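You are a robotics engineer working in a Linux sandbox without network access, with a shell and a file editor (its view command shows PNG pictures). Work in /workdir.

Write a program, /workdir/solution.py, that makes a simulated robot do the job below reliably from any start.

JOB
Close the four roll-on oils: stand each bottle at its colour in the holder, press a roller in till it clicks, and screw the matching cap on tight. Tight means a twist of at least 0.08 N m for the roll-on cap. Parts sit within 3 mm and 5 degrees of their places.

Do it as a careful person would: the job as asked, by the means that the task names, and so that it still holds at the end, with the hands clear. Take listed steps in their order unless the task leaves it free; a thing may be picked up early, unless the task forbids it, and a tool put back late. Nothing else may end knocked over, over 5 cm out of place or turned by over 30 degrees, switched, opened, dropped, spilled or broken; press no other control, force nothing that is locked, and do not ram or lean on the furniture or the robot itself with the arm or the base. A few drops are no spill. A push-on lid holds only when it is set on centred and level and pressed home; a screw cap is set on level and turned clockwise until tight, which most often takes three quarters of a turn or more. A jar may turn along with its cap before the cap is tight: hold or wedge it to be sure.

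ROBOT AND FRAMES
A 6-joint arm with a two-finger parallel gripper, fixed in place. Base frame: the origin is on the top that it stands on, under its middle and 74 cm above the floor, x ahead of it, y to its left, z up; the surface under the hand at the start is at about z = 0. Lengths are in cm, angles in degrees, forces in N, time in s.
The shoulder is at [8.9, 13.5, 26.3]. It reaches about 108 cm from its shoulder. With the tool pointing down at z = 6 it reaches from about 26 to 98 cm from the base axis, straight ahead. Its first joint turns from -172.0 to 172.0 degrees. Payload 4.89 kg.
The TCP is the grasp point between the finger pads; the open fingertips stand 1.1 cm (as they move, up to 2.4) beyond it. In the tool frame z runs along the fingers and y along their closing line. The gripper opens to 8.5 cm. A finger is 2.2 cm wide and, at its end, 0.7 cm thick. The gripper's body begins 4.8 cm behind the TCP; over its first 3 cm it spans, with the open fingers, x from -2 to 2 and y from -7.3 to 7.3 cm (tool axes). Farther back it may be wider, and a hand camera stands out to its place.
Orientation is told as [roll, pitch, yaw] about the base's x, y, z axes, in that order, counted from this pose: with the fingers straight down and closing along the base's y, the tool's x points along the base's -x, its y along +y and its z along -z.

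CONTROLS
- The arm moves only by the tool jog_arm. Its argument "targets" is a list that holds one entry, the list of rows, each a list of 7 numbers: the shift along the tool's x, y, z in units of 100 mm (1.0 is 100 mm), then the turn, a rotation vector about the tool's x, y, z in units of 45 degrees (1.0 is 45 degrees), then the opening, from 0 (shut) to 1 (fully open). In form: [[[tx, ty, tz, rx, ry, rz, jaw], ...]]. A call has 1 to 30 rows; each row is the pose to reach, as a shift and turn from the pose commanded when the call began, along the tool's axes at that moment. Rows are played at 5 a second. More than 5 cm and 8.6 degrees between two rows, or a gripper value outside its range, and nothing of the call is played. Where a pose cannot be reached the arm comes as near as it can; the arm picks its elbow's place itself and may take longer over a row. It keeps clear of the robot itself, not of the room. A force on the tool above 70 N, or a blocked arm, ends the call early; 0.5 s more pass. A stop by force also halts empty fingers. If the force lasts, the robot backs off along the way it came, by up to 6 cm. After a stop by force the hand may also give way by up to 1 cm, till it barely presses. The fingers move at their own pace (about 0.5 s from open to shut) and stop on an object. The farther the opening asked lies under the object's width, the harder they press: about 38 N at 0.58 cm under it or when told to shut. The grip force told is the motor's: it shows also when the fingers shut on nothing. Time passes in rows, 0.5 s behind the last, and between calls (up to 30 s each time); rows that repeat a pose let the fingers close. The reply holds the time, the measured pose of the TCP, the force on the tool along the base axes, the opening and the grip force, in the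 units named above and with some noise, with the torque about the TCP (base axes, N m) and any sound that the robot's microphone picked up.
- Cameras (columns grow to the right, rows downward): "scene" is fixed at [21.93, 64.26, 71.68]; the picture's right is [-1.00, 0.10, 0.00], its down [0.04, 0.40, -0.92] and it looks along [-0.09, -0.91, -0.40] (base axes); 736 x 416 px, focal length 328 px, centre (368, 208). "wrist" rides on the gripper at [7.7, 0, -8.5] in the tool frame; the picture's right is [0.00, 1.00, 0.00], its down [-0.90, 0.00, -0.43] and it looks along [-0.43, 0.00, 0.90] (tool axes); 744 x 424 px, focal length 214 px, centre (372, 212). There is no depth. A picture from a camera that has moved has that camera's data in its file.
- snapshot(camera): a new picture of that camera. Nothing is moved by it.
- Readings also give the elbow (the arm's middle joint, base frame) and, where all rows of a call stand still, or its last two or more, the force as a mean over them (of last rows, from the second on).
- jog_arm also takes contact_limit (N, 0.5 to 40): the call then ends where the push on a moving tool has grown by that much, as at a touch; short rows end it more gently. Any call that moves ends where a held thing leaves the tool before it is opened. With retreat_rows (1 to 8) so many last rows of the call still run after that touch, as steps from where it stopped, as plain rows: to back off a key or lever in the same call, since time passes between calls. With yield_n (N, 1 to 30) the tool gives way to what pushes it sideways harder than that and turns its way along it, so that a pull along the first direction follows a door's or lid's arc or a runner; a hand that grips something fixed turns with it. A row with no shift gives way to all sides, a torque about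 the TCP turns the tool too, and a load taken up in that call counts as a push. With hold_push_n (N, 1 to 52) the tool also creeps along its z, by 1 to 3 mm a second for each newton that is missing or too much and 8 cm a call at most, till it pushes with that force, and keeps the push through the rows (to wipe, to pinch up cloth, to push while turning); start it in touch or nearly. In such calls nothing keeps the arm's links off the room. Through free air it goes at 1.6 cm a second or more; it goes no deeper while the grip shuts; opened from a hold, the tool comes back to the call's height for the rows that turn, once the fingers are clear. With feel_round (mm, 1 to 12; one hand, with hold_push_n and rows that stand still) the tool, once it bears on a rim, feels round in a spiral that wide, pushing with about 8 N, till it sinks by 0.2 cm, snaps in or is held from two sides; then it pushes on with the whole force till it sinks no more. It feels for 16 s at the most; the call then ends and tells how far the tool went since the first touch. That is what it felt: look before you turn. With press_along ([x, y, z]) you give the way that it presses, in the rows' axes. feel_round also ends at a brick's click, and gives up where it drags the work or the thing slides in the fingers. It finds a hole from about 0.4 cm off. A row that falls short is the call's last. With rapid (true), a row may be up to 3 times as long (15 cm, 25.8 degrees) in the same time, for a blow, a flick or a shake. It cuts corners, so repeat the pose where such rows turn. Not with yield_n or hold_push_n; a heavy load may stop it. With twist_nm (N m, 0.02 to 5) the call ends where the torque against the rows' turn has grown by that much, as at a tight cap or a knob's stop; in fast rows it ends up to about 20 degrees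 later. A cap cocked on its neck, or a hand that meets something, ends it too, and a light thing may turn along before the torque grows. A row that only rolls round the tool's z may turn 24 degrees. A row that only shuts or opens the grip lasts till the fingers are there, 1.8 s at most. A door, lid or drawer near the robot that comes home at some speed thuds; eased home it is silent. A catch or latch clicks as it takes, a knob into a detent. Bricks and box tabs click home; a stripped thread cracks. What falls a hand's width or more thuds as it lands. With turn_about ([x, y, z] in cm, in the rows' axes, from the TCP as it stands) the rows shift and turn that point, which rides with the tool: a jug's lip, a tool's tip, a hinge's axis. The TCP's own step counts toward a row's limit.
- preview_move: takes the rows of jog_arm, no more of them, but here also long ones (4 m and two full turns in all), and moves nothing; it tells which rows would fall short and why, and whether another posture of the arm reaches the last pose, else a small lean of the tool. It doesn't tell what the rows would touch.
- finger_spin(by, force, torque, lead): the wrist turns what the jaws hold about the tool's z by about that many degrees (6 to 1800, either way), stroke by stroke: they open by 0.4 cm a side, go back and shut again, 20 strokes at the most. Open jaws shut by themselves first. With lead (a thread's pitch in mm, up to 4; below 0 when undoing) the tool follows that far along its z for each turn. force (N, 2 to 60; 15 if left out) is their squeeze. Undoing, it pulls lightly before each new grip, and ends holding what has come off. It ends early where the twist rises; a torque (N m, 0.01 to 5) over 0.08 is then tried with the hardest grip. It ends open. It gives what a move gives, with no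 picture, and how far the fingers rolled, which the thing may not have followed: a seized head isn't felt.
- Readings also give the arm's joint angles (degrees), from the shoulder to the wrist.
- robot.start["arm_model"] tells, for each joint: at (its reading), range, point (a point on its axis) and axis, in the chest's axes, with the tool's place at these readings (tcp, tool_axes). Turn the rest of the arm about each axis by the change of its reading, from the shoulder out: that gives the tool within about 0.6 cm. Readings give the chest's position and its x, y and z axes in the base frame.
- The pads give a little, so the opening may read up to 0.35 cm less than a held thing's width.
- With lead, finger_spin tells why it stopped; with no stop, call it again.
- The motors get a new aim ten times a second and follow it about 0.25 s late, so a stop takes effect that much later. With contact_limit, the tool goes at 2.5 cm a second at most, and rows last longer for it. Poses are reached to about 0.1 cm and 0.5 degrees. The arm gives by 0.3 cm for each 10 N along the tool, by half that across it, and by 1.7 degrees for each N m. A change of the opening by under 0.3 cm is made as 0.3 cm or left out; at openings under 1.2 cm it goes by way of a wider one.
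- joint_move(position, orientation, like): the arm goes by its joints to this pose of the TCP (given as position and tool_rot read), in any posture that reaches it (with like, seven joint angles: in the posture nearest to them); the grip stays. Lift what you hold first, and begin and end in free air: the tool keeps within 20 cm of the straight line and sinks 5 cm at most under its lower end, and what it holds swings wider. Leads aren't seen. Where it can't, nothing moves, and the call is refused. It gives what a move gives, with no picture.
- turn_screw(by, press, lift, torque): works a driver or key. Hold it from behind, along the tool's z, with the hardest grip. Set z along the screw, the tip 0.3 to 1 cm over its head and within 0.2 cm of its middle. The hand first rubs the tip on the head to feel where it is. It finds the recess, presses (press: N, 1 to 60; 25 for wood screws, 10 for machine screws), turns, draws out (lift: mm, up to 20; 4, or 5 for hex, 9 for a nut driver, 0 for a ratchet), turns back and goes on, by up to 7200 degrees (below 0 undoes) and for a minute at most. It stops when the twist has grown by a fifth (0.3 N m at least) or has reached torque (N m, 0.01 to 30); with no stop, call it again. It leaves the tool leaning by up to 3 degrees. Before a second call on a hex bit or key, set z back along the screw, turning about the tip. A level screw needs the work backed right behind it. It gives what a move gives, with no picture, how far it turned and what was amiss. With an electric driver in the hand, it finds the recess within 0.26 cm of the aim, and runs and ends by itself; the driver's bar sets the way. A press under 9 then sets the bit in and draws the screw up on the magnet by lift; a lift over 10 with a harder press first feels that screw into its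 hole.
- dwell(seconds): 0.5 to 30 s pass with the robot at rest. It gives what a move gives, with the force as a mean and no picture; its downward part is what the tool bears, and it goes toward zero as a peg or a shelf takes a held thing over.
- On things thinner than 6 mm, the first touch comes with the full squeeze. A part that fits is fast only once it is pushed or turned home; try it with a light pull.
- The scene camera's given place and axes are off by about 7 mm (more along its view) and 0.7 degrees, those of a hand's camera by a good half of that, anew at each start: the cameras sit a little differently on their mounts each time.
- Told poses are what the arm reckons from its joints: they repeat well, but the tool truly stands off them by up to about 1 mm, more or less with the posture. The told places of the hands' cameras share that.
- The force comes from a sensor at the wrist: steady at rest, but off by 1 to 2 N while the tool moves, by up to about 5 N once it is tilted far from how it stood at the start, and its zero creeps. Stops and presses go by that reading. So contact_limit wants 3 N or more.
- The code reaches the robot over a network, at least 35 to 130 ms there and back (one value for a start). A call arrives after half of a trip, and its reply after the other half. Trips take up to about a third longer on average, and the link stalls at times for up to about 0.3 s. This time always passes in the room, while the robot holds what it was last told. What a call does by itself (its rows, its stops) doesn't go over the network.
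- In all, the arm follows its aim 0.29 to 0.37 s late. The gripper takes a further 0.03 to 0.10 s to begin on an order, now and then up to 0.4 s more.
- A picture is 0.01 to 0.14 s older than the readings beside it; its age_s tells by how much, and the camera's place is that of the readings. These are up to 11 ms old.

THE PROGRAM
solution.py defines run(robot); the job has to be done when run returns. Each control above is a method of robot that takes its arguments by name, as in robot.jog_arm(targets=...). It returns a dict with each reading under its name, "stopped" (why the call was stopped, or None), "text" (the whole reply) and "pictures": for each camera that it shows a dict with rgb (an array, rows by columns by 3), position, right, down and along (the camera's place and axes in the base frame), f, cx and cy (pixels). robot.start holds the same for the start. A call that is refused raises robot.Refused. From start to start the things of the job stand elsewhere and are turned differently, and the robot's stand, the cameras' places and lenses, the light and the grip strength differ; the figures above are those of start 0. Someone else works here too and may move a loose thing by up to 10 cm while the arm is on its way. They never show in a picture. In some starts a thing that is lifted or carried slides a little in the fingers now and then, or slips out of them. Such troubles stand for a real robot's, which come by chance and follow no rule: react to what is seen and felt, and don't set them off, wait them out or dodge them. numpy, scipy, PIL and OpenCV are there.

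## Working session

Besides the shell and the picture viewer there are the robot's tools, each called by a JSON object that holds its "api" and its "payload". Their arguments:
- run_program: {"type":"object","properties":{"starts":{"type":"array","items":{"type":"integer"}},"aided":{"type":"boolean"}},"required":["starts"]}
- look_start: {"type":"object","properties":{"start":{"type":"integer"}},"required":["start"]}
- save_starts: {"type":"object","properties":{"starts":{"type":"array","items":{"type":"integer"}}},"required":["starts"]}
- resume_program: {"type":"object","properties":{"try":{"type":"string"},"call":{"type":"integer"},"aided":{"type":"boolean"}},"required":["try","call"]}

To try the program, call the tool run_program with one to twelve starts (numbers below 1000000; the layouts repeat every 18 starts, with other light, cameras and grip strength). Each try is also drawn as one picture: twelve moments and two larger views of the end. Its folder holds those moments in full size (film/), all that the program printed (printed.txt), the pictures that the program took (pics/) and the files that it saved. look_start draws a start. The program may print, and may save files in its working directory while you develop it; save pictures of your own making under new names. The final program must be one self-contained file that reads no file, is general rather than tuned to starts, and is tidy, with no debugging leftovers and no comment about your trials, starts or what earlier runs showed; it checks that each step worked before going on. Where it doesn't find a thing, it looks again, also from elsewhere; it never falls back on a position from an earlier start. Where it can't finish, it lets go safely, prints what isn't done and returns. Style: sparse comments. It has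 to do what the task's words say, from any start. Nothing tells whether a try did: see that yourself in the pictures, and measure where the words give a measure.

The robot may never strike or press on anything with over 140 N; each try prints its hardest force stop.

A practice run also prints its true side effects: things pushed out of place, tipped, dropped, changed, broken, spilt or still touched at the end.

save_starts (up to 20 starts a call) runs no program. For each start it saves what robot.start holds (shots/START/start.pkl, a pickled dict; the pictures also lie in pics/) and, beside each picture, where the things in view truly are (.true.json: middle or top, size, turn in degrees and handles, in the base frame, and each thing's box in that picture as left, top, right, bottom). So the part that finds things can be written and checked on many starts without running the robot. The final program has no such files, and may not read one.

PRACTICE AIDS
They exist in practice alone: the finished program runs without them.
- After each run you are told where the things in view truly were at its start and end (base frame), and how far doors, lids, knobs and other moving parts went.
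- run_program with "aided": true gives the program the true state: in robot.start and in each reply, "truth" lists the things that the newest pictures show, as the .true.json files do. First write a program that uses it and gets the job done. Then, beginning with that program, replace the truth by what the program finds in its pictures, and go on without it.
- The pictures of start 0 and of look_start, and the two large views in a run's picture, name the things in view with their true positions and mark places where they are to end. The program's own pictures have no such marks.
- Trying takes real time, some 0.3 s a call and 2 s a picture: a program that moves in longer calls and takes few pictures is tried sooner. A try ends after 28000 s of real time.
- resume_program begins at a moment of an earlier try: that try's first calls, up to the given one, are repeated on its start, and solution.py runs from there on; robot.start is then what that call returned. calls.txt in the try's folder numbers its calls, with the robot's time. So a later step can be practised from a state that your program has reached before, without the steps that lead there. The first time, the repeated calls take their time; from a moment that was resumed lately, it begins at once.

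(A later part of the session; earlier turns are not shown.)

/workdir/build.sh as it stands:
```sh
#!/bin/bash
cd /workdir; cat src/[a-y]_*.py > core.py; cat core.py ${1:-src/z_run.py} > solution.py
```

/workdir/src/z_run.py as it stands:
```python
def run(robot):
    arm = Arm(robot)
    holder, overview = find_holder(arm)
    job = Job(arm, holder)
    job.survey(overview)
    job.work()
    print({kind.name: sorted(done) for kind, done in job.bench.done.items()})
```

{"api": "run_program", "payload": {"starts": [0,1], "aided": true}}

```text
start 0: the program ran to its end; ended at 813 s after 404 calls; force stops 0; side effects: rollon cap green is still touched; picture: runs/006_start0/film.png
truly, at the start (base frame, cm): roll-on bottle middle [73.0, -23.1, 3.5], turned 2.0 degrees; roll-on bottle middle [54.5, -30.7, 3.5], turned -56.0 degrees; roll-on bottle middle [55.4, -15.6, 3.5], turned -126.0 degrees; roll-on bottle middle [65.9, -22.0, 3.5], turned -7.0 degrees; roller fitment middle [32.0, -17.0, 0.7], turned -9.0 degrees; roll-on cap middle [40.7, -8.4, 1.2], turned -151.0 degrees; roller fitment middle [40.9, -3.0, 0.7], turned 172.0 degrees; roll-on cap middle [55.0, -7.1, 1.2], turned 79.0 degrees; roller fitment middle [34.6, -4.3, 0.7], turned 115.0 degrees; roll-on cap middle [48.5, -14.8, 1.2], turned 72.0 degrees; roller fitment middle [37.7, -34.8, 0.8], turned -119.0 degrees; roll-on cap middle [46.9, -4.4, 1.2], turned -180.0 degrees
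truly, at the end (base frame, cm): roll-on bottle middle [54.3, -24.0, 4.1], turned -90.0 degrees; roll-on bottle middle [48.1, -24.0, 4.1], turned -90.0 degrees; roll-on bottle middle [41.9, -24.0, 4.1], turned -180.0 degrees; roll-on bottle middle [35.7, -24.0, 4.1], turned -88.0 degrees; roll-on cap middle [54.3, -24.0, 7.9], turned -75.0 degrees; roller fitment middle [48.1, -24.0, 8.0], turned 102.0 degrees; roll-on cap middle [55.0, -7.1, 1.2], turned 79.0 degrees; roll-on cap middle [45.2, -12.1, 7.6], turned -176.0 degrees; roller fitment middle [41.9, -24.0, 8.0], turned 99.0 degrees; roll-on cap middle [35.7, -24.0, 7.9], turned 102.0 degrees; roll-on leaflet middle [43.5, -49.8, 13.3], turned 180.0 degrees
 > set_aside
    > put green cap[45.00 -11.62 1.20] y-11 t90 r0.96
      #391 jog_arm {'contact_limit': 3.0} [45.04, -11.67, 2.59] [-0.1, 0.1, 1.1] 2.32 stopped in row 7: the force on the tool changed by as much as was aske []
  > pick green cap[45.00 -11.62 1.20] y-11 t90 r0.96 Grip(0,55,1.4)
    > hover green cap[45.00 -11.62 1.20] y-11 t90 r0.96 Grip(0,55,1.4)
      #397 look 
      = green cap[45.13 -12.04 1.20] y-11 t90 r0.81 TRUE-est [-0.03 0.14 0.00] tilt 90
    > close_on green cap[45.13 -12.04 1.20] y-11 t90 r0.81 Grip(0,55,1.4)
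      gap 2.28 force 36.5 load green cap[-0.29 -0.00 1.88] y0 t35 r0.81
    = True
  > put green cap[45.10 -12.10 1.65] y-10 t0 r0.81
Trying again: the arm did not get there (it fell short).
> recover
Traceback (most recent call last):
  File "solution.py", line 1363, in work
    self.fit(kind, colour)
    ~~~~~~~~^^^^^^^^^^^^^^
  File "solution.py", line 1410, in wrapped
    r = fn(self, *a, **k)
  File "solution.py", line 1332, in fit
    self.fetch(kind, colour)
    ~~~~~~~~~~^^^^^^^^^^^^^^
  File "solution.py", line 1218, in fetch
    hand.put(resting(held, held.centre, held.yaw, tilt))
    ~~~~~~~~^^^^^^^^^^^^^^^^^^^^^^^^^^^^^^^^^^^^^^^^^^^^
  File "solution.py", line 1410, in wrapped
    r = fn(self, *a, **k)
  File "solution.py", line 1086, in put
    self.go(raised(pose, 1.6))
    ~~~~~~~^^^^^^^^^^^^^^^^^^^
  File "solution.py", line 998, in go
    self.move(*([last, goal] if last[2] > goal[2] else [goal]))
    ~~~~~~~~~^^^^^^^^^^^^^^^^^^^^^^^^^^^^^^^^^^^^^^^^^^^^^^^^^^
  File "solution.py", line 968, in move
    raise Trouble(f"the arm did not get there ({stopped or 'it fell short'})")
<run_path>.Trouble: the arm did not get there (it fell short)

During handling of the above exception, another exception occurred:

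Traceback (most recent call last):
  File "solution.py", line 1429, in run
    job.work()
    ~~~~~~~~^^
  File "solution.py", line 1366, in work
    self.recover()
    ~~~~~~~~~~~~^^
  File "solution.py", line 1410, in wrapped
    r = fn(self, *a, **k)
  File "solution.py", line 1350, in recover
    hand.move(raised(arm.pose(), max(13.0 - arm.position[2], 4.0)), step=1.5)
    ~~~~~~~~~^^^^^^^^^^^^^^^^^^^^^^^^^^^^^^^^^^^^^^^^^^^^^^^^^^^^^^^^^^^^^^^^
  File "solution.py", line 968, in move
    raise Trouble(f"the arm did not get there ({stopped or 'it fell short'})")
<run_path>.Trouble: the arm did not get there (it fell short)
END {'bottle': 4, 'roller': 4, 'cap': 2} time 813.2 cpu 11 calls 404 pics 55

start 1: the program ran to its end; ended at 195 s after 117 calls; force stops 0; side effects: none; picture: runs/006_start1/film.png
truly, at the start (base frame, cm): roll-on bottle middle [58.8, -20.0, 3.5], turned -101.0 degrees; roll-on bottle middle [50.0, -37.4, 3.5], turned -169.0 degrees; roll-on bottle middle [54.5, -39.3, 3.5], turned 20.0 degrees; roll-on bottle middle [72.2, -31.4, 3.5], turned -121.0 degrees; roller fitment middle [36.8, -34.8, 0.7], turned -139.0 degrees; roll-on cap middle [43.4, -19.6, 1.2], turned 156.0 degrees; roller fitment middle [27.5, -22.1, 0.7], turned -86.0 degrees; roll-on cap middle [56.4, -14.6, 1.2], turned -12.0 degrees; roller fitment middle [21.7, -22.8, 0.7], turned -80.0 degrees; roll-on cap middle [31.1, -14.1, 1.2], turned 2.0 degrees; roller fitment middle [41.9, -39.8, 0.7], turned -73.0 degrees; roll-on cap middle [44.4, -11.7, 1.2], turned 21.0 degrees; roll-on leaflet middle [41.3, -54.0, 13.3], turned 178.0 degrees
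truly, at the end (base frame, cm): roll-on bottle middle [49.3, -29.0, 4.1], turned 180.0 degrees; roll-on bottle middle [43.1, -29.0, 4.1], turned 90.0 degrees; roll-on bottle middle [36.9, -29.0, 4.1], turned 0.0 degrees; roll-on bottle middle [30.7, -29.0, 4.1], turned -179.0 degrees; roller fitment middle [36.8, -34.8, 0.7], turned -139.0 degrees; roll-on cap middle [43.4, -19.6, 1.2], turned 156.0 degrees; roller fitment middle [27.5, -22.1, 0.7], turned -86.0 degrees; roll-on cap middle [56.4, -14.6, 1.2], turned -12.0 degrees; roller fitment middle [21.7, -22.8, 0.7], turned -80.0 degrees; roll-on cap middle [31.1, -14.1, 1.2], turned 2.0 degrees; roller fitment middle [41.9, -39.8, 0.7], turned -73.0 degrees; roll-on cap middle [44.4, -11.7, 1.2], turned 21.0 degrees; roller block middle [15.5, -32.0, 0.9], turned 180.0 degrees; roll-on leaflet middle [41.3, -54.0, 13.3], turned 178.0 degrees
 look 
  > look_at [30.03 -35.37 0.00] 16 (60, 100, 20)
    #104 look 
  > look_at [50.03 -35.46 0.00] 16 (60, 100, 20)
    #106 look 
  > look_at [82.11 -16.60 0.00] 16 (0, 40, -40)
    #108 look 
  > look_at [82.01 -38.60 0.00] 16 (0, 40, -40)
    #110 look 
  > look_at [65.18 -0.52 0.00] 16 (0, 40, -40)
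    #112 look 
  > look_at [40.18 1.58 0.00] 16 (0, 40, -40)
    #114 look 
  > look_at [15.15 -6.31 0.00] 16 (0, 40, -40)
  > look_at [10.01 -40.29 0.00] 16 (-60, -20, -100)
Trying again: the arm did not get there (it fell short).
> recover
Traceback (most recent call last):
  File "solution.py", line 1363, in work
    self.fit(kind, colour)
    ~~~~~~~~^^^^^^^^^^^^^^
  File "solution.py", line 1410, in wrapped
    r = fn(self, *a, **k)
  File "solution.py", line 1332, in fit
    self.fetch(kind, colour)
    ~~~~~~~~~~^^^^^^^^^^^^^^
  File "solution.py", line 1207, in fetch
    self.search(lambda: bench.find(kind, colour))
    ~~~~~~~~~~~^^^^^^^^^^^^^^^^^^^^^^^^^^^^^^^^^^
  File "solution.py", line 1200, in search
    if view := self.hand.look_at(point, height, (turned, turned + 40, turned - 40)):
               ~~~~~~~~~~~~~~~~~^^^^^^^^^^^^^^^^^^^^^^^^^^^^^^^^^^^^^^^^^^^^^^^^^^^
  File "solution.py", line 1410, in wrapped
    r = fn(self, *a, **k)
  File "solution.py", line 1007, in look_at
    self.go(pose, FULL_GAP)
    ~~~~~~~^^^^^^^^^^^^^^^^
  File "solution.py", line 998, in go
    self.move(*([last, goal] if last[2] > goal[2] else [goal]))
    ~~~~~~~~~^^^^^^^^^^^^^^^^^^^^^^^^^^^^^^^^^^^^^^^^^^^^^^^^^^
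  File "solution.py", line 968, in move
    raise Trouble(f"the arm did not get there ({stopped or 'it fell short'})")
<run_path>.Trouble: the arm did not get there (it fell short)

During handling of the above exception, another exception occurred:

Traceback (most recent call last):
  File "solution.py", line 1429, in run
    job.work()
    ~~~~~~~~^^
  File "solution.py", line 1366, in work
    self.recover()
    ~~~~~~~~~~~~^^
  File "solution.py", line 1410, in wrapped
    r = fn(self, *a, **k)
  File "solution.py", line 1350, in recover
    hand.move(raised(arm.pose(), max(13.0 - arm.position[2], 4.0)), step=1.5)
    ~~~~~~~~~^^^^^^^^^^^^^^^^^^^^^^^^^^^^^^^^^^^^^^^^^^^^^^^^^^^^^^^^^^^^^^^^
  File "solution.py", line 968, in move
    raise Trouble(f"the arm did not get there ({stopped or 'it fell short'})")
<run_path>.Trouble: the arm did not get there (it fell short)
END {'bottle': 3, 'roller': 0, 'cap': 0} time 194.9 cpu 5 calls 117 pics 32
```

```bash
cd /workdir; cut -c1-210 runs/006_start0/printed.txt | grep -v "look $" | head -230
```

```text
> survey view
  > look_at [67.22 -17.68 0.00] 22
  > look_at [43.23 -15.53 0.00] 22
  > look_at [21.22 -17.39 0.00] 22
  > look_at [45.18 -23.04 0.00] 11.50 (np.float64(47.27003366716116), np.float64(67.27003366716116
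  > look_at [45.18 -23.04 0.00] 11.50 (np.float64(-42.72996633283884), np.float64(-22.729966332838
  > look_at [45.18 -23.04 0.00] 11.50 (np.float64(-132.72996633283884), np.float64(-112.7299663328
Holder(x=np.float64(44.97926861832327), y=np.float64(-23.621430331105866), yaw=np.float64(-0.10887521255640756), colours=('orange', 'green', 'pink', 'purple')) [-0.33 0.34 -0.81 0.11 0.25 -0.31] (array([ 43.507
orange bottle[65.88 -22.23 3.50] y84 t0 r0.92
green bottle[55.45 -15.76 3.50] y53 t0 r0.80
pink bottle[54.42 -30.87 3.50] y35 t0 r0.93
purple bottle[73.00 -23.36 3.50] y2 t0 r0.80
orange cap[46.89 -4.56 1.20] y0 t90 r0.90
green cap[48.48 -14.94 1.20] y72 t90 r0.92
pink cap[55.04 -7.27 1.20] y80 t90 r0.86
purple cap[40.77 -8.53 1.20] y29 t90 r0.88
roller[40.84 -3.12 1.10] y0 t0 r0.60
roller[32.00 -17.18 0.75] y417 t97 r0.91
roller[37.70 -34.98 0.75] y164 t97 r0.95
roller[34.60 -4.51 0.75] y49 t97 r0.74
> fit bottle green
  > pick green bottle[55.45 -15.76 3.50] y53 t0 r0.80 Grip(270,0,1.4)
    > hover green bottle[55.45 -15.76 3.50] y53 t0 r0.80 Grip(270,0,1.4)
      = green bottle[55.40 -15.72 3.50] y53 t0 r0.96 TRUE-est [0.00 0.12 0.00] tilt 0
    > close_on green bottle[55.40 -15.72 3.50] y53 t0 r0.96 Grip(270,0,1.4)
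      gap 2.39 force 33.3 load green bottle[0.01 -0.00 2.50] y0 t-0 r0.96
    = True
  > insert green
    #24 look held green bottle[41.94 -24.12 8.03] y-90 t-0 r0.96 TRUE-est [-0.04 0.12 -0.03] tilt 0
    > aim view green
      = [41.86 -24.14 0.00]
    > line_up [41.86 -24.14 0.00] 3.25 -90.11
      foot [41.86 -24.19 3.27] lean 0.30
    #29 jog_arm {'contact_limit': 4.0} [41.87, -24.2, 8.86] [-0.2, -0.1, -0.8] 2.39 stopped in row 4: the force on the tool changed by as much as was aske []
    #30 jog_arm {'hold_push_n': 8, 'feel_round': 3} [41.96, -24.01, 6.63] [-0.7, -1.4, 0.9] 2.39 stopped in row 10: it sank and bears again, or is held from two sides; ['mean force: [-0.21, 1.09, 5.38]', 'the t
    #31 jog_arm {'hold_push_n': 1.5} [41.96, -24.02, 6.63] [-0.9, -0.1, 2.8] 2.39 None ['mean force: [-0.56, -0.67, 1.21]']
    #32 jog_arm {'contact_limit': 4.0} [41.96, -24.02, 6.63] [-0.3, -0.4, 1.0] 2.39 stopped in row 3: the force on the tool changed by as much as was aske []
    foot [41.96 -24.10 0.63] lean -0.80
  > sits bottle green
    = green bottle[41.88 -24.12 4.19] y-0 t0 r0.66 TRUE-est [0.02 0.12 -0.09] tilt 0
> fit bottle pink
  > pick pink bottle[54.42 -30.87 3.50] y35 t0 r0.93 Grip(270,0,1.4)
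    > hover pink bottle[54.42 -30.87 3.50] y35 t0 r0.93 Grip(270,0,1.4)
      = pink bottle[54.46 -30.83 3.50] y34 t0 r0.93 TRUE-est [0.04 0.13 0.00] tilt 0
    > close_on pink bottle[54.46 -30.83 3.50] y34 t0 r0.93 Grip(270,0,1.4)
      gap 2.39 force 34.1 load pink bottle[-0.07 -0.00 2.53] y0 t0 r0.93
    = True
  > insert pink
    #45 look held pink bottle[48.10 -24.14 8.04] y-90 t0 r0.93 TRUE-est [0.00 0.04 -0.04] tilt 0
    > aim view pink
      = [48.04 -24.12 0.00]
    > line_up [48.04 -24.12 0.00] 3.25 -90.11
      foot [48.05 -24.12 3.22] lean 0.10
    #47 jog_arm {'contact_limit': 4.0} [48.05, -24.06, 6.65] [-0.2, 0.1, 0.8] 2.39 stopped in row 11: the force on the tool changed by as much as was ask []
    foot [48.06 -24.13 0.62] lean 0.00
  > sits bottle pink
    = pink bottle[48.08 -24.13 4.13] y-0 t0 r0.48 TRUE-est [0.02 0.13 -0.03] tilt 0
> fit bottle orange
  > pick orange bottle[65.88 -22.23 3.50] y84 t0 r0.92 Grip(270,0,1.4)
    > hover orange bottle[65.88 -22.23 3.50] y84 t0 r0.92 Grip(270,0,1.4)
      = orange bottle[65.87 -22.16 3.50] y83 t0 r0.93 TRUE-est [0.03 0.16 0.00] tilt 0
    > close_on orange bottle[65.87 -22.16 3.50] y83 t0 r0.93 Grip(270,0,1.4)
      gap 2.39 force 33.8 load orange bottle[0.04 0.00 2.53] y0 t0 r0.93
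    = True
  > insert orange
    #60 look held orange bottle[35.72 -24.04 8.05] y-90 t0 r0.93 TRUE-est [-0.02 -0.06 0.05] tilt 0
    > aim view orange
      = [35.67 -24.14 0.00]
    > line_up [35.67 -24.14 0.00] 3.25 -90.11
      foot [35.63 -24.15 3.21] lean -0.00
    #65 jog_arm {'contact_limit': 4.0} [35.66, -24.12, 8.86] [0.4, 0.7, -0.8] 2.39 stopped in row 4: the force on the tool changed by as much as was aske []
    #66 jog_arm {'hold_push_n': 8, 'feel_round': 3} [35.61, -24.06, 6.63] [1.5, 0.3, 0.9] 2.39 stopped in row 10: it sank and bears again, or is held from two sides; ['mean force: [0.02, 1.8, 5.99]', 'the tool 
    #67 jog_arm {'hold_push_n': 1.5} [35.62, -24.06, 6.63] [1.2, 0.0, 0.6] 2.39 None ['mean force: [1.27, 0.17, 0.58]']
    #68 jog_arm {'contact_limit': 4.0} [35.65, -24.06, 6.62] [0.3, -0.2, 0.5] 2.39 stopped in row 3: the force on the tool changed by as much as was aske []
    foot [35.65 -24.04 0.59] lean -0.30
  > sits bottle orange
    = orange bottle[35.68 -24.10 4.26] y-0 t0 r0.60 TRUE-est [0.02 0.10 -0.16] tilt 0
> fit bottle purple
  > pick purple bottle[73.00 -23.36 3.50] y2 t0 r0.80 Grip(0,0,1.4)
    > hover purple bottle[73.00 -23.36 3.50] y2 t0 r0.80 Grip(0,0,1.4)
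      = purple bottle[72.95 -23.27 3.50] y2 t0 r0.90 TRUE-est [0.05 0.17 0.00] tilt 0
    > close_on purple bottle[72.95 -23.27 3.50] y2 t0 r0.90 Grip(0,0,1.4)
      gap 2.39 force 33.4 load purple bottle[-0.01 0.00 2.51] y0 t0 r0.90
    = True
  > insert purple
    #81 look held purple bottle[54.27 -24.07 7.96] y-90 t-0 r0.90 TRUE-est [0.03 -0.03 0.04] tilt 0
    > aim view purple
      = [54.23 -24.11 0.00]
    > line_up [54.23 -24.11 0.00] 3.25 -90.11
      foot [54.20 -24.07 3.21] lean 0.20
    #86 jog_arm {'contact_limit': 4.0} [54.25, -24.01, 8.84] [0.3, 2.0, -0.4] 2.39 stopped in row 4: the force on the tool changed by as much as was aske []
    #87 jog_arm {'hold_push_n': 8, 'feel_round': 3} [54.34, -23.98, 6.62] [-0.4, 0.5, 1.4] 2.39 stopped in row 10: it sank and bears again, or is held from two sides; ['mean force: [-0.01, 1.6, 3.19]', 'the too
    #88 jog_arm {'hold_push_n': 1.5} [54.34, -23.98, 6.62] [0.0, 0.3, 0.7] 2.39 None ['mean force: [-0.19, 0.28, 0.91]']
    #89 jog_arm {'contact_limit': 4.0} [54.34, -23.98, 6.61] [-0.2, 0.1, 1.3] 2.39 stopped in row 3: the force on the tool changed by as much as was aske []
    foot [54.35 -24.00 0.60] lean -0.10
  > sits bottle purple
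    = purple bottle[54.28 -24.14 4.23] y-0 t0 r0.60 TRUE-est [0.02 0.14 -0.13] tilt 0
> fit roller orange
  > pick roller[40.84 -3.12 1.10] y0 t0 r0.60 Grip(-28,0,1.4)
    > hover roller[40.84 -3.12 1.10] y0 t0 r0.60 Grip(-28,0,1.4)
    = False
  > pick roller[34.60 -4.51 0.75] y49 t97 r0.74 Grip(0,0,1.4)
    > hover roller[34.60 -4.51 0.75] y49 t97 r0.74 Grip(0,0,1.4)
      = roller[34.56 -4.50 0.75] y49 t97 r0.84 TRUE-est [0.04 0.20 -0.05] tilt 97
    > close_on roller[34.56 -4.50 0.75] y49 t97 r0.84 Grip(0,0,1.4)
      gap 1.56 force 37.4 load roller[-0.00 -0.00 1.80] y0 t97 r0.84
    = True
  > set_aside
    > put roller[57.00 -14.64 0.75] y-6 t97 r0.84
  > pick roller[57.00 -14.64 0.75] y-6 t97 r0.84 Grip(0,60,1.4)
    > hover roller[57.00 -14.64 0.75] y-6 t97 r0.84 Grip(0,60,1.4)
      = roller[57.15 -14.66 0.75] y-9 t97 r0.91 TRUE-est [-0.05 0.16 0.05] tilt 97
    > close_on roller[57.15 -14.66 0.75] y-9 t97 r0.91 Grip(0,60,1.4)
      gap 1.37 force 31.1 load roller[-0.38 -0.00 2.49] y0 t37 r0.91
    = True
  > put roller[57.07 -14.69 1.10] y-9 t0 r0.91
    #116 jog_arm {'contact_limit': 3.0} [55.33, -14.41, 3.01] [1.3, -0.8, 0.6] 1.37 stopped in row 7: the force on the tool changed by as much as was aske []
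  > pick roller[57.07 -14.69 1.10] y-9 t0 r0.91 Grip(-22,0,1.4)
    > hover roller[57.07 -14.69 1.10] y-9 t0 r0.91 Grip(-22,0,1.4)
      = roller[56.96 -14.69 1.10] y-9 t0 r0.98 TRUE-est [0.04 0.09 0.00] tilt 0
    > close_on roller[56.96 -14.69 1.10] y-9 t0 r0.98 Grip(-22,0,1.4)
      gap 1.37 force 29.5 load roller[-0.03 0.00 2.38] y0 t-0 r0.98
    = True
  > insert orange
    #128 look held roller[35.68 -24.21 10.19] y-90 t0 r0.98 TRUE-est [0.02 0.01 0.01] tilt 2
    > aim view orange
      = [35.65 -24.14 0.00]
    > line_up [35.65 -24.14 0.00] 7.85 -90.11
      foot [35.65 -24.14 7.89] lean 0.30
    #131 jog_arm {'contact_limit': 4.0} [35.65, -24.14, 10.51] [0.3, 0.4, 1.8] 1.37 stopped in row 6: the force on the tool changed by as much as was aske []
    foot [35.66 -24.15 7.03] lean 0.40
  > press_roller
    #132 jog_arm {'hold_push_n': 28} [35.68, -24.18, 10.12] [-1.1, 3.9, 26.7] 1.37 None ['mean force: [-1.28, 4.0, 21.62]', 'heard: snap']
    #133 jog_arm {'hold_push_n': 1.5} [35.66, -24.19, 10.15] [0.0, 0.2, 0.6] 1.37 None ['mean force: [0.12, 0.9, 5.35]']
  > sits roller orange
    = roller[35.68 -24.10 8.11] y-0 t0 r0.76 TRUE-est [0.02 0.10 -0.11] tilt 0
> fit roller green
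  > pick roller[37.70 -34.98 0.75] y164 t97 r0.95 Grip(0,0,1.4)
    > hover roller[37.70 -34.98 0.75] y164 t97 r0.95 Grip(0,0,1.4)
      = roller[37.77 -34.91 0.75] y164 t97 r0.84 TRUE-est [-0.07 0.11 0.05] tilt 97
    > close_on roller[37.77 -34.91 0.75] y164 t97 r0.84 Grip(0,0,1.4)
      gap 1.52 force 35.3 load roller[0.00 -0.00 1.86] y0 t97 r0.84
    = True
  > set_aside
    > put roller[57.00 -14.64 0.75] y-6 t97 r0.84
  > pick roller[57.00 -14.64 0.75] y-6 t97 r0.84 Grip(0,60,1.4)
    > hover roller[57.00 -14.64 0.75] y-6 t97 r0.84 Grip(0,60,1.4)
      = roller[57.14 -14.67 0.75] y-8 t97 r0.92 TRUE-est [0.06 0.07 0.05] tilt 97
    > close_on roller[57.14 -14.67 0.75] y-8 t97 r0.92 Grip(0,60,1.4)
      gap 1.33 force 30.8 load roller[-0.42 -0.00 2.46] y0 t37 r0.92
    = True
  > put roller[57.11 -14.71 1.10] y-8 t0 r0.92
    #159 jog_arm {'contact_limit': 3.0} [55.34, -14.45, 2.89] [0.9, -0.6, 0.9] 1.33 stopped in row 7: the force on the tool changed by as much as was aske []
  > pick roller[57.11 -14.71 1.10] y-8 t0 r0.92 Grip(-22,0,1.4)
    > hover roller[57.11 -14.71 1.10] y-8 t0 r0.92 Grip(-22,0,1.4)
      = roller[57.19 -14.91 1.10] y-8 t0 r0.97 TRUE-est [0.01 0.11 0.00] tilt 0
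    > close_on roller[57.19 -14.91 1.10] y-8 t0 r0.97 Grip(-22,0,1.4)
      gap 1.37 force 29.5 load roller[0.00 -0.00 2.28] y0 t-0 r0.97
    = True
  > insert green
    #171 look held roller[41.85 -24.05 10.28] y-90 t-0 r0.97 TRUE-est [-0.05 0.05 0.02] tilt 1
    > aim view green
      = [41.87 -24.11 0.00]
    > line_up [41.87 -24.11 0.00] 7.85 -90.11
      foot [41.87 -24.12 7.79] lean 0.40
    #173 jog_arm {'contact_limit': 4.0} [41.87, -24.18, 10.97] [-0.1, 0.3, 1.1] 1.37 stopped in row 3: the force on the tool changed by as much as was aske []
    #174 jog_arm {'hold_push_n': 8, 'feel_round': 3} [42.02, -24.11, 10.41] [-0.3, 0.0, 1.4] 1.37 stopped in row 10: it sank and bears again, or is held from two sides; ['mean force: [-1.03, 0.41, 7.22]', 'the 
    #175 jog_arm {'hold_push_n': 1.5} [42.01, -24.11, 10.42] [-0.4, 0.0, 1.4] 1.37 None ['mean force: [-0.37, 0.15, 1.26]']
    #176 jog_arm {'contact_limit': 4.0} [42.03, -24.13, 10.42] [-0.6, 0.5, 1.4] 1.37 stopped in row 3: the force on the tool changed by as much as was aske []
    foot [42.02 -24.12 7.04] lean 0.20
  > press_roller
    #177 jog_arm {'hold_push_n': 28} [42.04, -24.17, 10.12] [-4.8, 2.2, 26.2] 1.37 None ['mean force: [-4.02, 2.62, 22.26]', 'heard: snap']
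    #178 jog_arm {'hold_push_n': 1.5} [42.03, -24.08, 10.16] [-0.7, -0.1, 1.2] 1.33 None ['mean force: [-1.11, 0.19, 5.11]']
  > sits roller green
    = roller[41.88 -24.12 8.01] y-0 t0 r0.94 TRUE-est [0.02 0.12 -0.01] tilt 0
> fit roller pink
  > pick roller[40.83 -3.15 0.75] y105 t97 r0.92 Grip(0,0,1.4)
    > hover roller[40.83 -3.15 0.75] y105 t97 r0.92 Grip(0,0,1.4)
      = roller[40.82 -3.16 0.75] y106 t97 r0.82 TRUE-est [0.08 0.16 -0.05] tilt 97
    > close_on roller[40.82 -3.16 0.75] y106 t97 r0.82 Grip(0,0,1.4)
      gap 1.52 force 36.6 load roller[-0.01 0.00 1.90] y0 t97 r0.82
    = True
  > set_aside
    > put roller[57.00 -14.64 0.75] y-6 t97 r0.82
  > pick roller[57.00 -14.64 0.75] y-6 t97 r0.82 Grip(0,60,1.4)
    > hover roller[57.00 -14.64 0.75] y-6 t97 r0.82 Grip(0,60,1.4)
      = roller[57.21 -14.73 0.75] y-6 t97 r0.90 TRUE-est [-0.01 0.13 -0.05] tilt 97
    > close_on roller[57.21 -14.73 0.75] y-6 t97 r0.90 Grip(0,60,1.4)
      gap 1.33 force 31.4 load roller[-0.38 -0.00 2.44] y0 t37 r0.90
    = True
  > put roller[57.20 -14.78 1.10] y-6 t0 r0.90
    #203 jog_arm {'contact_limit': 3.0} [55.45, -14.62, 2.91] [0.4, -0.7, 0.7] 1.33 stopped in row 7: the force on the tool changed by as much as was aske []
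  > pick roller[57.20 -14.78 1.10] y-6 t0 r0.90 Grip(-25,0,1.4)
    > hover roller[57.20 -14.78 1.10] y-6 t0 r0.90 Grip(-25,0,1.4)
      = roller[57.24 -14.93 1.10] y-6 t0 r0.96 TRUE-est [0.06 0.13 0.00] tilt 0
    > close_on roller[57.24 -14.93 1.10] y-6 t0 r0.96 Grip(-25,0,1.4)
      gap 1.33 force 29.6 load roller[0.06 -0.00 2.31] y0 t0 r0.96
    = True
  > insert pink
    #215 look held roller[48.09 -24.11 10.26] y-90 t-0 r0.96 TRUE-est [0.01 0.01 0.04] tilt 1
    > aim view pink
      = [48.05 -24.13 0.00]
    > line_up [48.05 -24.13 0.00] 7.85 -90.11
      foot [48.08 -24.09 7.83] lean -0.30
    #220 jog_arm {'contact_limit': 4.0} [48.08, -24.15, 10.41] [-0.5, 0.2, 1.4] 1.33 stopped in row 6: the force on the tool changed by as much as was aske []
    foot [48.08 -24.11 7.00] lean -0.30
  > press_roller
    #221 jog_arm {'hold_push_n': 28} [48.15, -24.22, 10.11] [-2.7, 4.1, 26.7] 1.33 None ['mean force: [-2.62, 3.55, 22.17]', 'heard: snap']
    #222 jog_arm {'hold_push_n': 1.5} [48.12, -24.21, 10.13] [-0.3, 0.0, 1.1] 1.33 None ['mean force: [-0.54, 0.78, 5.36]']
  > sits roller pink
    = roller[48.08 -24.13 8.01] y-0 t0 r0.96 TRUE-est [0.02 0.13 -0.01] tilt 0
> fit roller purple
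  > pick roller[32.00 -17.18 0.75] y417 t97 r0.91 Grip(0,15,1.4)
    > hover roller[32.00 -17.18 0.75] y417 t97 r0.91 Grip(0,15,1.4)
      = roller[31.99 -17.18 0.75] y418 t97 r0.94 TRUE-est [0.01 0.18 -0.05] tilt 97
    > close_on roller[31.99 -17.18 0.75] y418 t97 r0.94 Grip(0,15,1.4)
      gap 1.52 force 36.6 load roller[0.09 0.00 2.11] y0 t82 r0.94
    = True
  > set_aside
    > put roller[57.00 -14.64 0.75] y-6 t97 r0.94
  > pick roller[57.00 -14.64 0.75] y-6 t97 r0.94 Grip(0,60,1.4)
    > hover roller[57.00 -14.64 0.75] y-6 t97 r0.94 Grip(0,60,1.4)
      = roller[57.14 -14.74 0.75] y-8 t97 r0.93 TRUE-est [-0.04 0.14 -0.05] tilt 97
    > close_on roller[57.14 -14.74 0.75] y-8 t97 r0.93 Grip(0,60,1.4)
      gap 1.33 force 29.7 load roller[-0.46 -0.00 2.51] y0 t37 r0.93
    = True
  > put roller[57.12 -14.80 1.10] y-8 t0 r0.93
    #247 jog_arm {'contact_limit': 3.0} [55.31, -14.54, 2.94] [0.8, -0.5, 0.7] 1.33 stopped in row 7: the force on the tool changed by as much as was aske []
  > pick roller[57.12 -14.80 1.10] y-8 t0 r0.93 Grip(-22,0,1.4)
    > hover roller[57.12 -14.80 1.10] y-8 t0 r0.93 Grip(-22,0,1.4)
```

```bash
cd /workdir && cut -c1-210 runs/006_start1/printed.txt | grep -v "look $" | head -100; tail -8 runs/006_start0/calls.txt; tail -5 runs/006_start1/calls.txt
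```

```text
> survey view
  > look_at [61.87 -22.05 0.00] 22
  > look_at [37.86 -20.08 0.00] 22
  > look_at [15.87 -22.10 0.00] 22
  > look_at [39.87 -27.57 0.00] 11.50 (np.float64(57.07500959492313), np.float64(77.07500959492313
  > look_at [39.87 -27.57 0.00] 11.50 (np.float64(-32.92499040507687), np.float64(-12.924990405076
  > look_at [39.87 -27.57 0.00] 11.50 (np.float64(-122.92499040507687), np.float64(-102.9249904050
Holder(x=np.float64(40.05608495664902), y=np.float64(-28.417616261229462), yaw=np.float64(-0.24502680946178543), colours=('orange', 'green', 'pink', 'purple')) [0.08 -0.27 1.43 -0.09 -0.34 0.25] (array([ 41.610
orange bottle[72.24 -31.39 3.50] y57 t0 r0.94
green bottle[54.44 -39.32 3.50] y19 t0 r0.61
pink cap[56.52 -14.52 1.20] y168 t90 r0.77
pink bottle[49.93 -37.42 3.50] y6 t0 r0.75
purple bottle[58.93 -19.95 3.50] y81 t0 r0.79
roller[41.82 -39.67 0.75] y345 t97 r0.70
orange cap[44.57 -11.62 1.20] y21 t90 r0.95
green cap[31.21 -14.07 1.20] y182 t90 r0.75
purple cap[43.36 -19.60 1.20] y336 t90 r0.74
roller[21.74 -22.65 0.75] y344 t97 r0.72
roller[27.61 -21.96 1.10] y0 t0 r0.68
roller[36.80 -34.79 0.75] y286 t97 r0.82
> fit bottle orange
  > pick orange bottle[72.24 -31.39 3.50] y57 t0 r0.94 Grip(270,0,1.4)
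    > hover orange bottle[72.24 -31.39 3.50] y57 t0 r0.94 Grip(270,0,1.4)
      = orange bottle[72.22 -31.30 3.50] y58 t0 r0.93 TRUE-est [-0.02 -0.10 0.00] tilt 0
    > close_on orange bottle[72.22 -31.30 3.50] y58 t0 r0.93 Grip(270,0,1.4)
      gap 2.39 force 29.2 load orange bottle[0.06 -0.00 2.47] y0 t-0 r0.93
    = True
  > insert orange
    #24 look held orange bottle[30.73 -28.99 8.06] y-90 t-0 r0.93 TRUE-est [-0.03 -0.01 0.04] tilt 0
    > aim view orange
      = [30.74 -28.88 0.00]
    > line_up [30.74 -28.88 0.00] 3.25 -90.25
      foot [30.72 -28.86 3.24] lean -0.40
    #29 jog_arm {'contact_limit': 4.0} [30.75, -28.97, 7.52] [0.2, -0.8, -1.0] 2.39 stopped in row 8: the force on the tool changed by as much as was aske []
    foot [30.74 -28.95 1.55] lean -0.40
  > sits bottle orange
    = orange bottle[30.75 -28.88 4.17] y-0 t0 r0.57 TRUE-est [-0.05 -0.12 -0.07] tilt 0
> fit bottle purple
  > pick purple bottle[58.93 -19.95 3.50] y81 t0 r0.79 Grip(270,0,1.4)
    > hover purple bottle[58.93 -19.95 3.50] y81 t0 r0.79 Grip(270,0,1.4)
      = purple bottle[58.91 -19.93 3.50] y79 t0 r0.86 TRUE-est [-0.11 -0.07 0.00] tilt 0
    > close_on purple bottle[58.91 -19.93 3.50] y79 t0 r0.86 Grip(270,0,1.4)
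      gap 2.39 force 30.2 load purple bottle[0.01 0.00 2.55] y0 t-0 r0.86
    = True
  > insert purple
    #42 look held purple bottle[49.33 -28.93 8.04] y-91 t0 r0.86 TRUE-est [-0.03 0.03 -0.04] tilt 0
    > aim view purple
      = [49.34 -28.91 0.00]
    > line_up [49.34 -28.91 0.00] 3.25 -90.25
      foot [49.36 -28.89 3.31] lean -0.10
    #46 jog_arm {'contact_limit': 4.0} [49.36, -29.0, 8.87] [-0.6, -1.4, -1.4] 2.39 stopped in row 4: the force on the tool changed by as much as was aske []
    #47 jog_arm {'hold_push_n': 8, 'feel_round': 3} [49.15, -28.94, 6.7] [0.1, -0.8, 0.7] 2.39 stopped in row 10: it sank and bears again, or is held from two sides; ['mean force: [-0.39, -1.6, 5.27]', 'the too
    #48 jog_arm {'hold_push_n': 1.5} [49.15, -28.95, 6.7] [0.2, -0.1, 0.4] 2.39 None ['mean force: [0.37, -0.49, 0.69]']
    #49 jog_arm {'contact_limit': 4.0} [49.25, -28.95, 6.65] [-0.1, -0.8, 0.5] 2.39 stopped in row 3: the force on the tool changed by as much as was aske []
    foot [49.26 -29.03 0.60] lean -0.70
  > sits bottle purple
Trying again: the bottle of the purple oil does not sit right.
> recover
> fit bottle pink
  > pick pink bottle[49.93 -37.42 3.50] y6 t0 r0.75 Grip(0,0,1.4)
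    > hover pink bottle[49.93 -37.42 3.50] y6 t0 r0.75 Grip(0,0,1.4)
      = pink bottle[50.02 -37.29 3.50] y10 t0 r0.88 TRUE-est [-0.02 -0.11 0.00] tilt 0
    > close_on pink bottle[50.02 -37.29 3.50] y10 t0 r0.88 Grip(0,0,1.4)
      gap 2.39 force 29.7 load pink bottle[0.03 0.00 2.42] y0 t-0 r0.88
    = True
  > insert pink
    #64 look held pink bottle[43.19 -28.84 8.03] y-91 t-0 r0.88 TRUE-est [0.01 0.04 -0.03] tilt 0
    > aim view pink
      = [43.15 -28.91 0.00]
    > line_up [43.15 -28.91 0.00] 3.25 -90.25
      foot [43.13 -28.92 3.23] lean 0.00
    #66 jog_arm {'contact_limit': 4.0} [43.15, -29.04, 6.55] [0.0, -0.7, 0.7] 2.39 stopped in row 11: the force on the tool changed by as much as was ask []
    foot [43.15 -29.01 0.63] lean -0.00
  > sits bottle pink
    = pink bottle[43.15 -28.93 4.03] y-0 t0 r0.58 TRUE-est [-0.05 -0.07 0.07] tilt 0
> fit bottle green
  > pick green bottle[54.44 -39.32 3.50] y19 t0 r0.61 Grip(270,0,1.4)
    > hover green bottle[54.44 -39.32 3.50] y19 t0 r0.61 Grip(270,0,1.4)
      = green bottle[54.50 -39.20 3.50] y20 t0 r0.95 TRUE-est [0.00 -0.10 0.00] tilt 0
    > close_on green bottle[54.50 -39.20 3.50] y20 t0 r0.95 Grip(270,0,1.4)
      gap 2.39 force 30.8 load green bottle[0.03 -0.00 2.58] y0 t0 r0.95
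    = True
  > insert green
    #79 look held green bottle[36.91 -28.89 7.95] y-90 t-0 r0.95 TRUE-est [-0.01 -0.11 0.05] tilt 0
    > aim view green
      = [36.96 -28.90 0.00]
    > line_up [36.96 -28.90 0.00] 3.25 -90.25
      foot [36.94 -28.93 3.26] lean -0.40
    #84 jog_arm {'contact_limit': 4.0} [36.91, -28.92, 6.66] [-0.4, 0.2, 0.7] 2.39 stopped in row 11: the force on the tool changed by as much as was ask []
    foot [36.91 -28.89 0.58] lean -0.10
  > sits bottle green
    = green bottle[36.95 -28.90 4.04] y-0 t0 r0.59 TRUE-est [-0.05 -0.10 0.06] tilt 0
> fit bottle purple
  > look_at [54.44 -39.32 3.50] 14 (0, 40, -40)
  > look_at [54.44 -39.32 3.50] 20 (100, 140, 60)
  > look_at [54.44 -39.32 3.50] 14 (-100, -60, -140)
  > look_at [70.06 -28.55 0.00] 16 (0, 40, -40)
  > look_at [55.12 -13.48 0.00] 16 (0, 40, -40)
  > look_at [30.12 -13.37 0.00] 16 (0, 40, -40)
  > look_at [13.06 -28.30 0.00] 16 (0, 40, -40)
397 800.7 s snapshot
398 802.0 s jog_arm
399 804.5 s jog_arm
400 806.2 s jog_arm
401 807.8 s jog_arm
402 808.9 s jog_arm
403 812.3 s jog_arm
404 813.2 s jog_arm
113 187.9 s jog_arm
114 188.0 s snapshot
115 192.8 s jog_arm
116 193.8 s jog_arm
117 194.9 s jog_arm
```

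View /workdir/runs/006_start0/film.png

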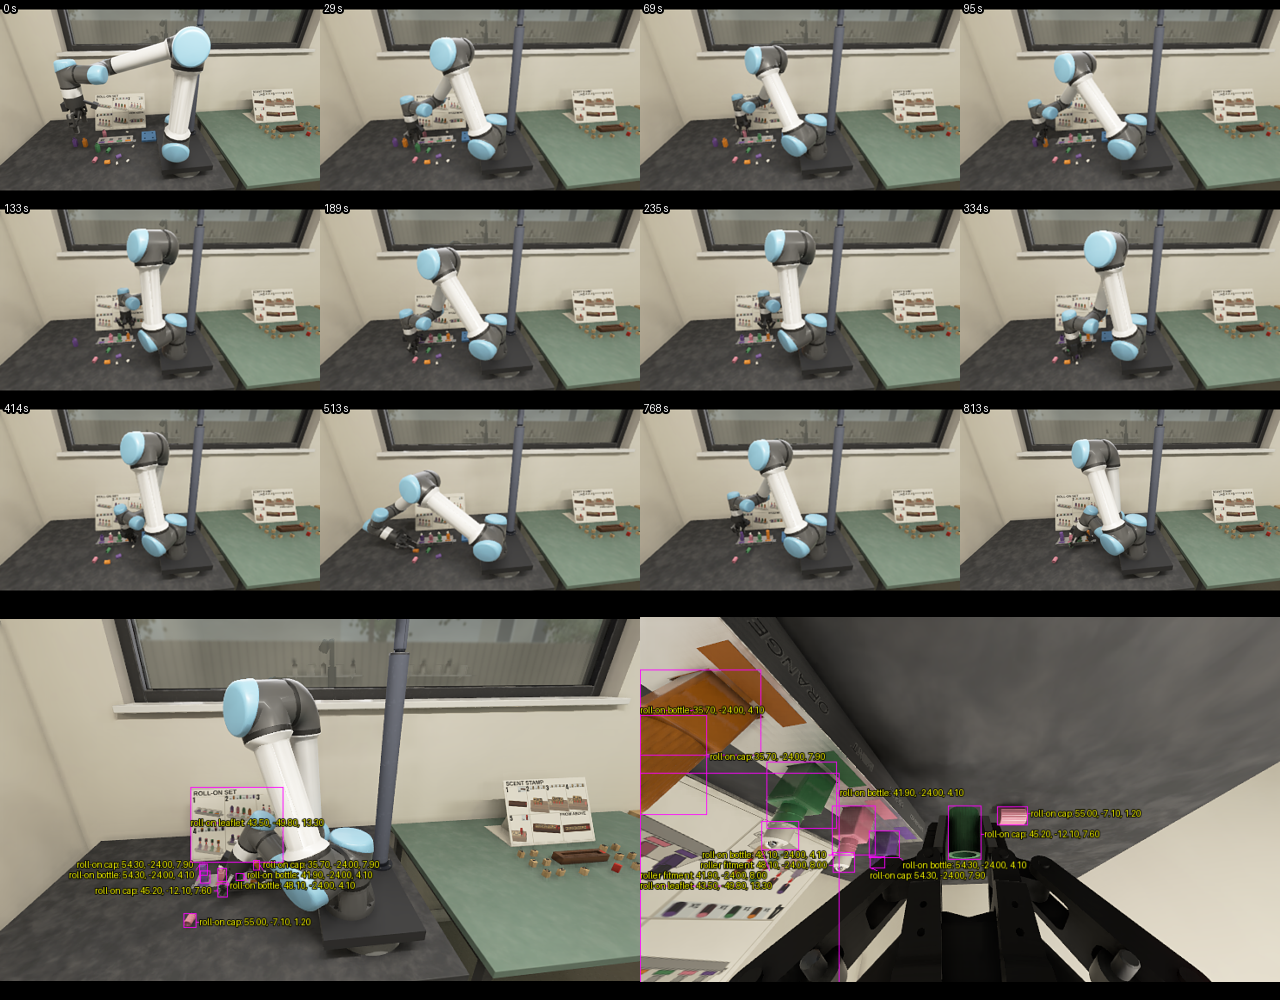

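```bash
cd /workdir && cut -c1-250 runs/006_start0/printed.txt | grep -v "look $" | sed -n '231,345p' | grep -v "> hover\|= True\|> close_on"
cat > src/z_x.py <<'E'
def run(robot):
    print(robot.start['text'])
    r = robot.jog_arm(targets=[[[0,0,0,0,0,0,robot.start['finger_gap']/8.5 if robot.start['finger_gap']>3 else 0.15]]*2]); print(r['text'])
E
./build.sh src/z_x.py
```

```text
      = roller[57.18 -14.99 1.10] y-8 t0 r0.97 TRUE-est [0.02 0.09 0.00] tilt 0
      gap 1.33 force 28.9 load roller[0.01 0.00 2.33] y0 t0 r0.97
  > insert purple
    #259 look held roller[54.26 -24.18 10.18] y-90 t-0 r0.97 TRUE-est [0.04 0.08 0.02] tilt 0
    > aim view purple
      = [54.25 -24.11 0.00]
    > line_up [54.25 -24.11 0.00] 7.85 -90.11
      foot [54.24 -24.11 7.85] lean -0.10
    #261 jog_arm {'contact_limit': 4.0} [54.3, -24.1, 10.44] [-0.4, 0.4, 1.1] 1.33 stopped in row 6: the force on the tool changed by as much as was aske []
    foot [54.31 -24.10 7.01] lean -0.10
  > press_roller
    #262 jog_arm {'hold_push_n': 28} [54.39, -24.18, 10.12] [-3.2, 4.1, 27.3] 1.33 None ['mean force: [-2.71, 3.76, 22.19]', 'heard: snap']
    #263 jog_arm {'hold_push_n': 1.5} [54.34, -24.15, 10.15] [-0.3, 0.0, 1.2] 1.33 None ['mean force: [-0.4, 0.75, 5.35]']
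  > sits roller purple
    = roller[54.28 -24.14 8.03] y-0 t0 r0.94 TRUE-est [0.02 0.14 -0.03] tilt 0
> fit cap orange
  > pick orange cap[46.89 -4.56 1.20] y0 t90 r0.90 Grip(0,0,1.4)
      = orange cap[46.83 -4.51 1.20] y180 t90 r0.94 TRUE-est [0.07 0.11 0.00] tilt 90
      gap 2.32 force 30.5 load orange cap[0.05 -0.00 1.44] y180 t90 r0.94
  > set_aside
    > put orange cap[57.00 -14.64 1.20] y-6 t90 r0.94
      #277 jog_arm {'contact_limit': 3.0} [56.85, -14.72, 2.6] [-0.1, 0.3, 0.9] 2.32 stopped in row 7: the force on the tool changed by as much as was aske []
  > pick orange cap[57.00 -14.64 1.20] y-6 t90 r0.94 Grip(0,55,1.4)
      = orange cap[56.88 -15.35 1.20] y-6 t90 r0.83 TRUE-est [-0.08 0.15 0.00] tilt 90
      gap 2.28 force 36.9 load orange cap[-0.29 0.00 1.86] y0 t35 r0.83
  > put orange cap[56.81 -15.38 1.65] y-6 t0 r0.83
    #290 jog_arm {'contact_limit': 3.0} [55.52, -15.27, 3.12] [1.0, -0.5, 0.5] 2.28 stopped in row 7: the force on the tool changed by as much as was aske []
  > pick orange cap[56.81 -15.38 1.65] y-6 t0 r0.83 Grip(-25,0,1.4)
      = orange cap[56.72 -15.55 1.65] y-6 t180 r0.98 TRUE-est [-0.02 0.15 0.05] tilt 180
    = False
  > pick orange cap[56.72 -15.55 1.65] y-6 t180 r0.98 Grip(0,50,1.4)
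      = orange cap[56.73 -15.52 1.65] y-6 t180 r0.97 TRUE-est [-0.03 0.12 0.05] tilt 180
      gap 2.28 force 30.9 load orange cap[0.00 -0.00 2.48] y0 t130 r0.97
  > put orange cap[56.59 -15.50 1.20] y-6 t90 r0.97
    #303 jog_arm {'contact_limit': 3.0} [55.02, -15.33, 3.11] [0.8, -0.9, 0.5] 2.28 stopped in row 7: the force on the tool changed by as much as was aske []
  > pick orange cap[56.59 -15.50 1.20] y-6 t90 r0.97 Grip(0,55,1.4)
      = orange cap[56.73 -15.66 1.20] y-7 t90 r0.94 TRUE-est [-0.13 0.16 -0.10] tilt 90
      gap 2.28 force 30.4 load orange cap[-0.21 0.00 1.86] y0 t35 r0.94
  > put orange cap[56.75 -15.64 1.65] y-7 t0 r0.94
    #315 jog_arm {'contact_limit': 3.0} [55.57, -15.48, 3.18] [0.7, -1.2, 0.9] 2.28 stopped in row 7: the force on the tool changed by as much as was aske []
  > pick orange cap[56.75 -15.64 1.65] y-7 t0 r0.94 Grip(-25,0,1.4)
      = orange cap[56.79 -15.77 1.65] y-7 t0 r0.97 TRUE-est [0.01 0.17 0.05] tilt 0
      gap 2.32 force 30.6 load orange cap[0.01 -0.00 2.07] y0 t-0 r0.97
  > insert orange
    #326 look held orange cap[35.68 -24.01 12.35] y-90 t0 r0.97 TRUE-est [0.02 0.01 0.05] tilt 0
    > aim view orange
      = [35.64 -24.10 0.00]
    > line_up [35.64 -24.10 0.00] 9.45 -90.11
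      foot [35.66 -24.12 9.48] lean 0.40
    > line_up [35.64 -24.10 0.00] 8.00 -90.11
      foot [35.64 -24.10 7.98] lean 0.10
    #331 jog_arm {'contact_limit': 4.0} [35.67, -24.08, 10.39] [0.2, 0.0, 1.2] 2.32 stopped in row 7: the force on the tool changed by as much as was aske []
    foot [35.66 -24.08 6.67] lean 0.10
  > screw_cap
    #332 jog_arm {'hold_push_n': 4} [35.64, -24.08, 10.39] [2.1, 0.0, 3.6] 2.32 None ['mean force: [1.68, 0.13, 3.19]']
    #333 finger_spin {'by': 540, 'force': 15, 'torque': 0.12, 'lead': 2.5} [35.7, -24.03, 9.87] [-0.1, -0.3, 0.4] 3.5 the twist at the wrist rose to the torque asked for ['mean force: [0.02, -0.29, 0.25]', 'fingers rolled: 495.0', 'strokes: 6']
  > sits cap orange
    = orange cap[35.68 -24.10 8.03] y-0 t0 r0.81 TRUE-est [0.02 0.10 -0.13] tilt 0
> fit cap purple
  > pick purple cap[40.77 -8.53 1.20] y29 t90 r0.88 Grip(0,0,1.4)
      = purple cap[40.73 -8.48 1.20] y30 t90 r0.92 TRUE-est [-0.03 0.08 0.00] tilt 90
      gap 2.36 force 31.4 load purple cap[0.11 -0.00 1.47] y0 t90 r0.92
  > set_aside
    > put purple cap[60.00 -14.65 1.20] y-29 t90 r0.92
      #345 jog_arm {'contact_limit': 3.0} [60.04, -14.73, 2.67] [0.2, -0.3, 1.4] 2.36 stopped in row 8: the force on the tool changed by as much as was aske []
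  > pick purple cap[60.00 -14.65 1.20] y-29 t90 r0.92 Grip(0,55,1.4)
      = purple cap[59.94 -15.11 1.20] y-30 t90 r0.95 TRUE-est [-0.04 0.11 0.00] tilt 90
      gap 2.28 force 37.4 load purple cap[-0.31 -0.00 1.83] y0 t35 r0.95
  > put purple cap[59.97 -15.12 1.65] y-30 t0 r0.95
    #357 jog_arm {'contact_limit': 3.0} [58.85, -14.45, 3.14] [0.8, -1.8, 1.8] 2.28 stopped in row 7: the force on the tool changed by as much as was aske []
  > pick purple cap[59.97 -15.12 1.65] y-30 t0 r0.95 Grip(0,0,1.4)
      = purple cap[60.07 -15.27 1.65] y-30 t0 r0.98 TRUE-est [0.03 0.17 0.05] tilt 0
      gap 2.28 force 30.3 load purple cap[0.00 0.00 2.08] y0 t-0 r0.98
  > insert purple
    #368 look held purple cap[54.22 -24.18 12.24] y-90 t-0 r0.98 TRUE-est [-0.02 0.08 0.06] tilt 0
    > aim view purple
      = [54.25 -24.13 0.00]
    > line_up [54.25 -24.13 0.00] 9.45 -90.11
      foot [54.34 -24.12 9.47] lean 0.30
    > line_up [54.25 -24.13 0.00] 8.00 -90.11
      foot [54.26 -24.14 8.04] lean 0.40
    #377 jog_arm {'contact_limit': 4.0} [54.27, -24.14, 10.41] [0.2, 0.0, 1.3] 2.28 stopped in row 7: the force on the tool changed by as much as was aske []
    foot [54.28 -24.12 6.68] lean 0.30
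  > screw_cap
    #378 jog_arm {'hold_push_n': 4} [54.28, -24.14, 10.4] [0.2, 0.6, 3.7] 2.28 None ['mean force: [-0.04, 0.43, 3.41]']
    #379 finger_spin {'by': 540, 'force': 15, 'torque': 0.12, 'lead': 2.5} [54.27, -23.98, 9.89] [0.0, 0.1, 0.5] 3.5 the twist at the wrist rose to the torque asked for ['mean force: [0.03, -0.02, 0.46]', 'fingers rolled: 500.0', 'strokes: 6']
  > sits cap purple
    = purple cap[54.28 -24.14 7.85] y-0 t0 r0.61 TRUE-est [0.02 0.14 0.05] tilt 0
```

{"api": "resume_program", "payload": {"try": "006_start1", "call": 115}}

```text
start 1: the program crashed; ended at 193 s after 1 calls; force stops 0; side effects: none; picture: runs/007_start1/film.png
truly, at the start (base frame, cm): roll-on bottle middle [58.8, -20.0, 3.5], turned -101.0 degrees; roll-on bottle middle [50.0, -37.4, 3.5], turned -169.0 degrees; roll-on bottle middle [54.5, -39.3, 3.5], turned 20.0 degrees; roll-on bottle middle [72.2, -31.4, 3.5], turned -121.0 degrees; roller fitment middle [36.8, -34.8, 0.7], turned -139.0 degrees; roll-on cap middle [43.4, -19.6, 1.2], turned 156.0 degrees; roller fitment middle [27.5, -22.1, 0.7], turned -86.0 degrees; roll-on cap middle [56.4, -14.6, 1.2], turned -12.0 degrees; roller fitment middle [21.7, -22.8, 0.7], turned -80.0 degrees; roll-on cap middle [31.1, -14.1, 1.2], turned 2.0 degrees; roller fitment middle [41.9, -39.8, 0.7], turned -73.0 degrees; roll-on cap middle [44.4, -11.7, 1.2], turned 21.0 degrees; roll-on leaflet middle [41.3, -54.0, 13.3], turned 178.0 degrees
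truly, at the end (base frame, cm): roll-on bottle middle [49.3, -29.0, 4.1], turned 180.0 degrees; roll-on bottle middle [43.1, -29.0, 4.1], turned 90.0 degrees; roll-on bottle middle [36.9, -29.0, 4.1], turned 0.0 degrees; roll-on bottle middle [30.7, -29.0, 4.1], turned -179.0 degrees; roller fitment middle [36.8, -34.8, 0.7], turned -139.0 degrees; roll-on cap middle [43.4, -19.6, 1.2], turned 156.0 degrees; roller fitment middle [27.5, -22.1, 0.7], turned -86.0 degrees; roll-on cap middle [56.4, -14.6, 1.2], turned -12.0 degrees; roller fitment middle [21.7, -22.8, 0.7], turned -80.0 degrees; roll-on cap middle [31.1, -14.1, 1.2], turned 2.0 degrees; roller fitment middle [41.9, -39.8, 0.7], turned -73.0 degrees; roll-on cap middle [44.4, -11.7, 1.2], turned 21.0 degrees; roller block middle [15.5, -32.0, 0.9], turned 180.0 degrees; roll-on leaflet middle [41.3, -54.0, 13.3], turned 178.0 degrees
time_s: 192.8
position: [9.03, -37.84, 16.01]
tool_rot: [0.0, -0.1, -150.7]
ft_force: [0.5, 0.4, 0.0]
wrist_torque: [-0.06, 0.08, -0.02]
finger_gap: 8.53
finger_force: 0.1
joint angles: [-106.0, -1.8, 0.0, 138.6, 136.8, 90.1, 44.6]
elbow: [7.0, 1.1, 68.8]
out of reach, approached as far as the arm can: row 20 (row 20: the arm would meet the robot's body; short by 2.5 cm and 6.0 degrees)
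joints allow a turn about the tool's z of: [130.0, -220.0]
chest position: [0.0, 0.02, 26.3]
chest axes: [[1.0, -0.0001, 0.0], [0.0001, 1.0, 0.0], [0.0, 0.0, 1.0]]
Traceback (most recent call last):
  File "solution.py", line 1372, in run
    r = robot.jog_arm(targets=[[[0,0,0,0,0,0,robot.start['finger_gap']/8.5 if robot.start['finger_gap']>3 else 0.15]]*2]); print(r['text'])
Refused: 1.0035294117647058 is not a number from 0 to 1
```

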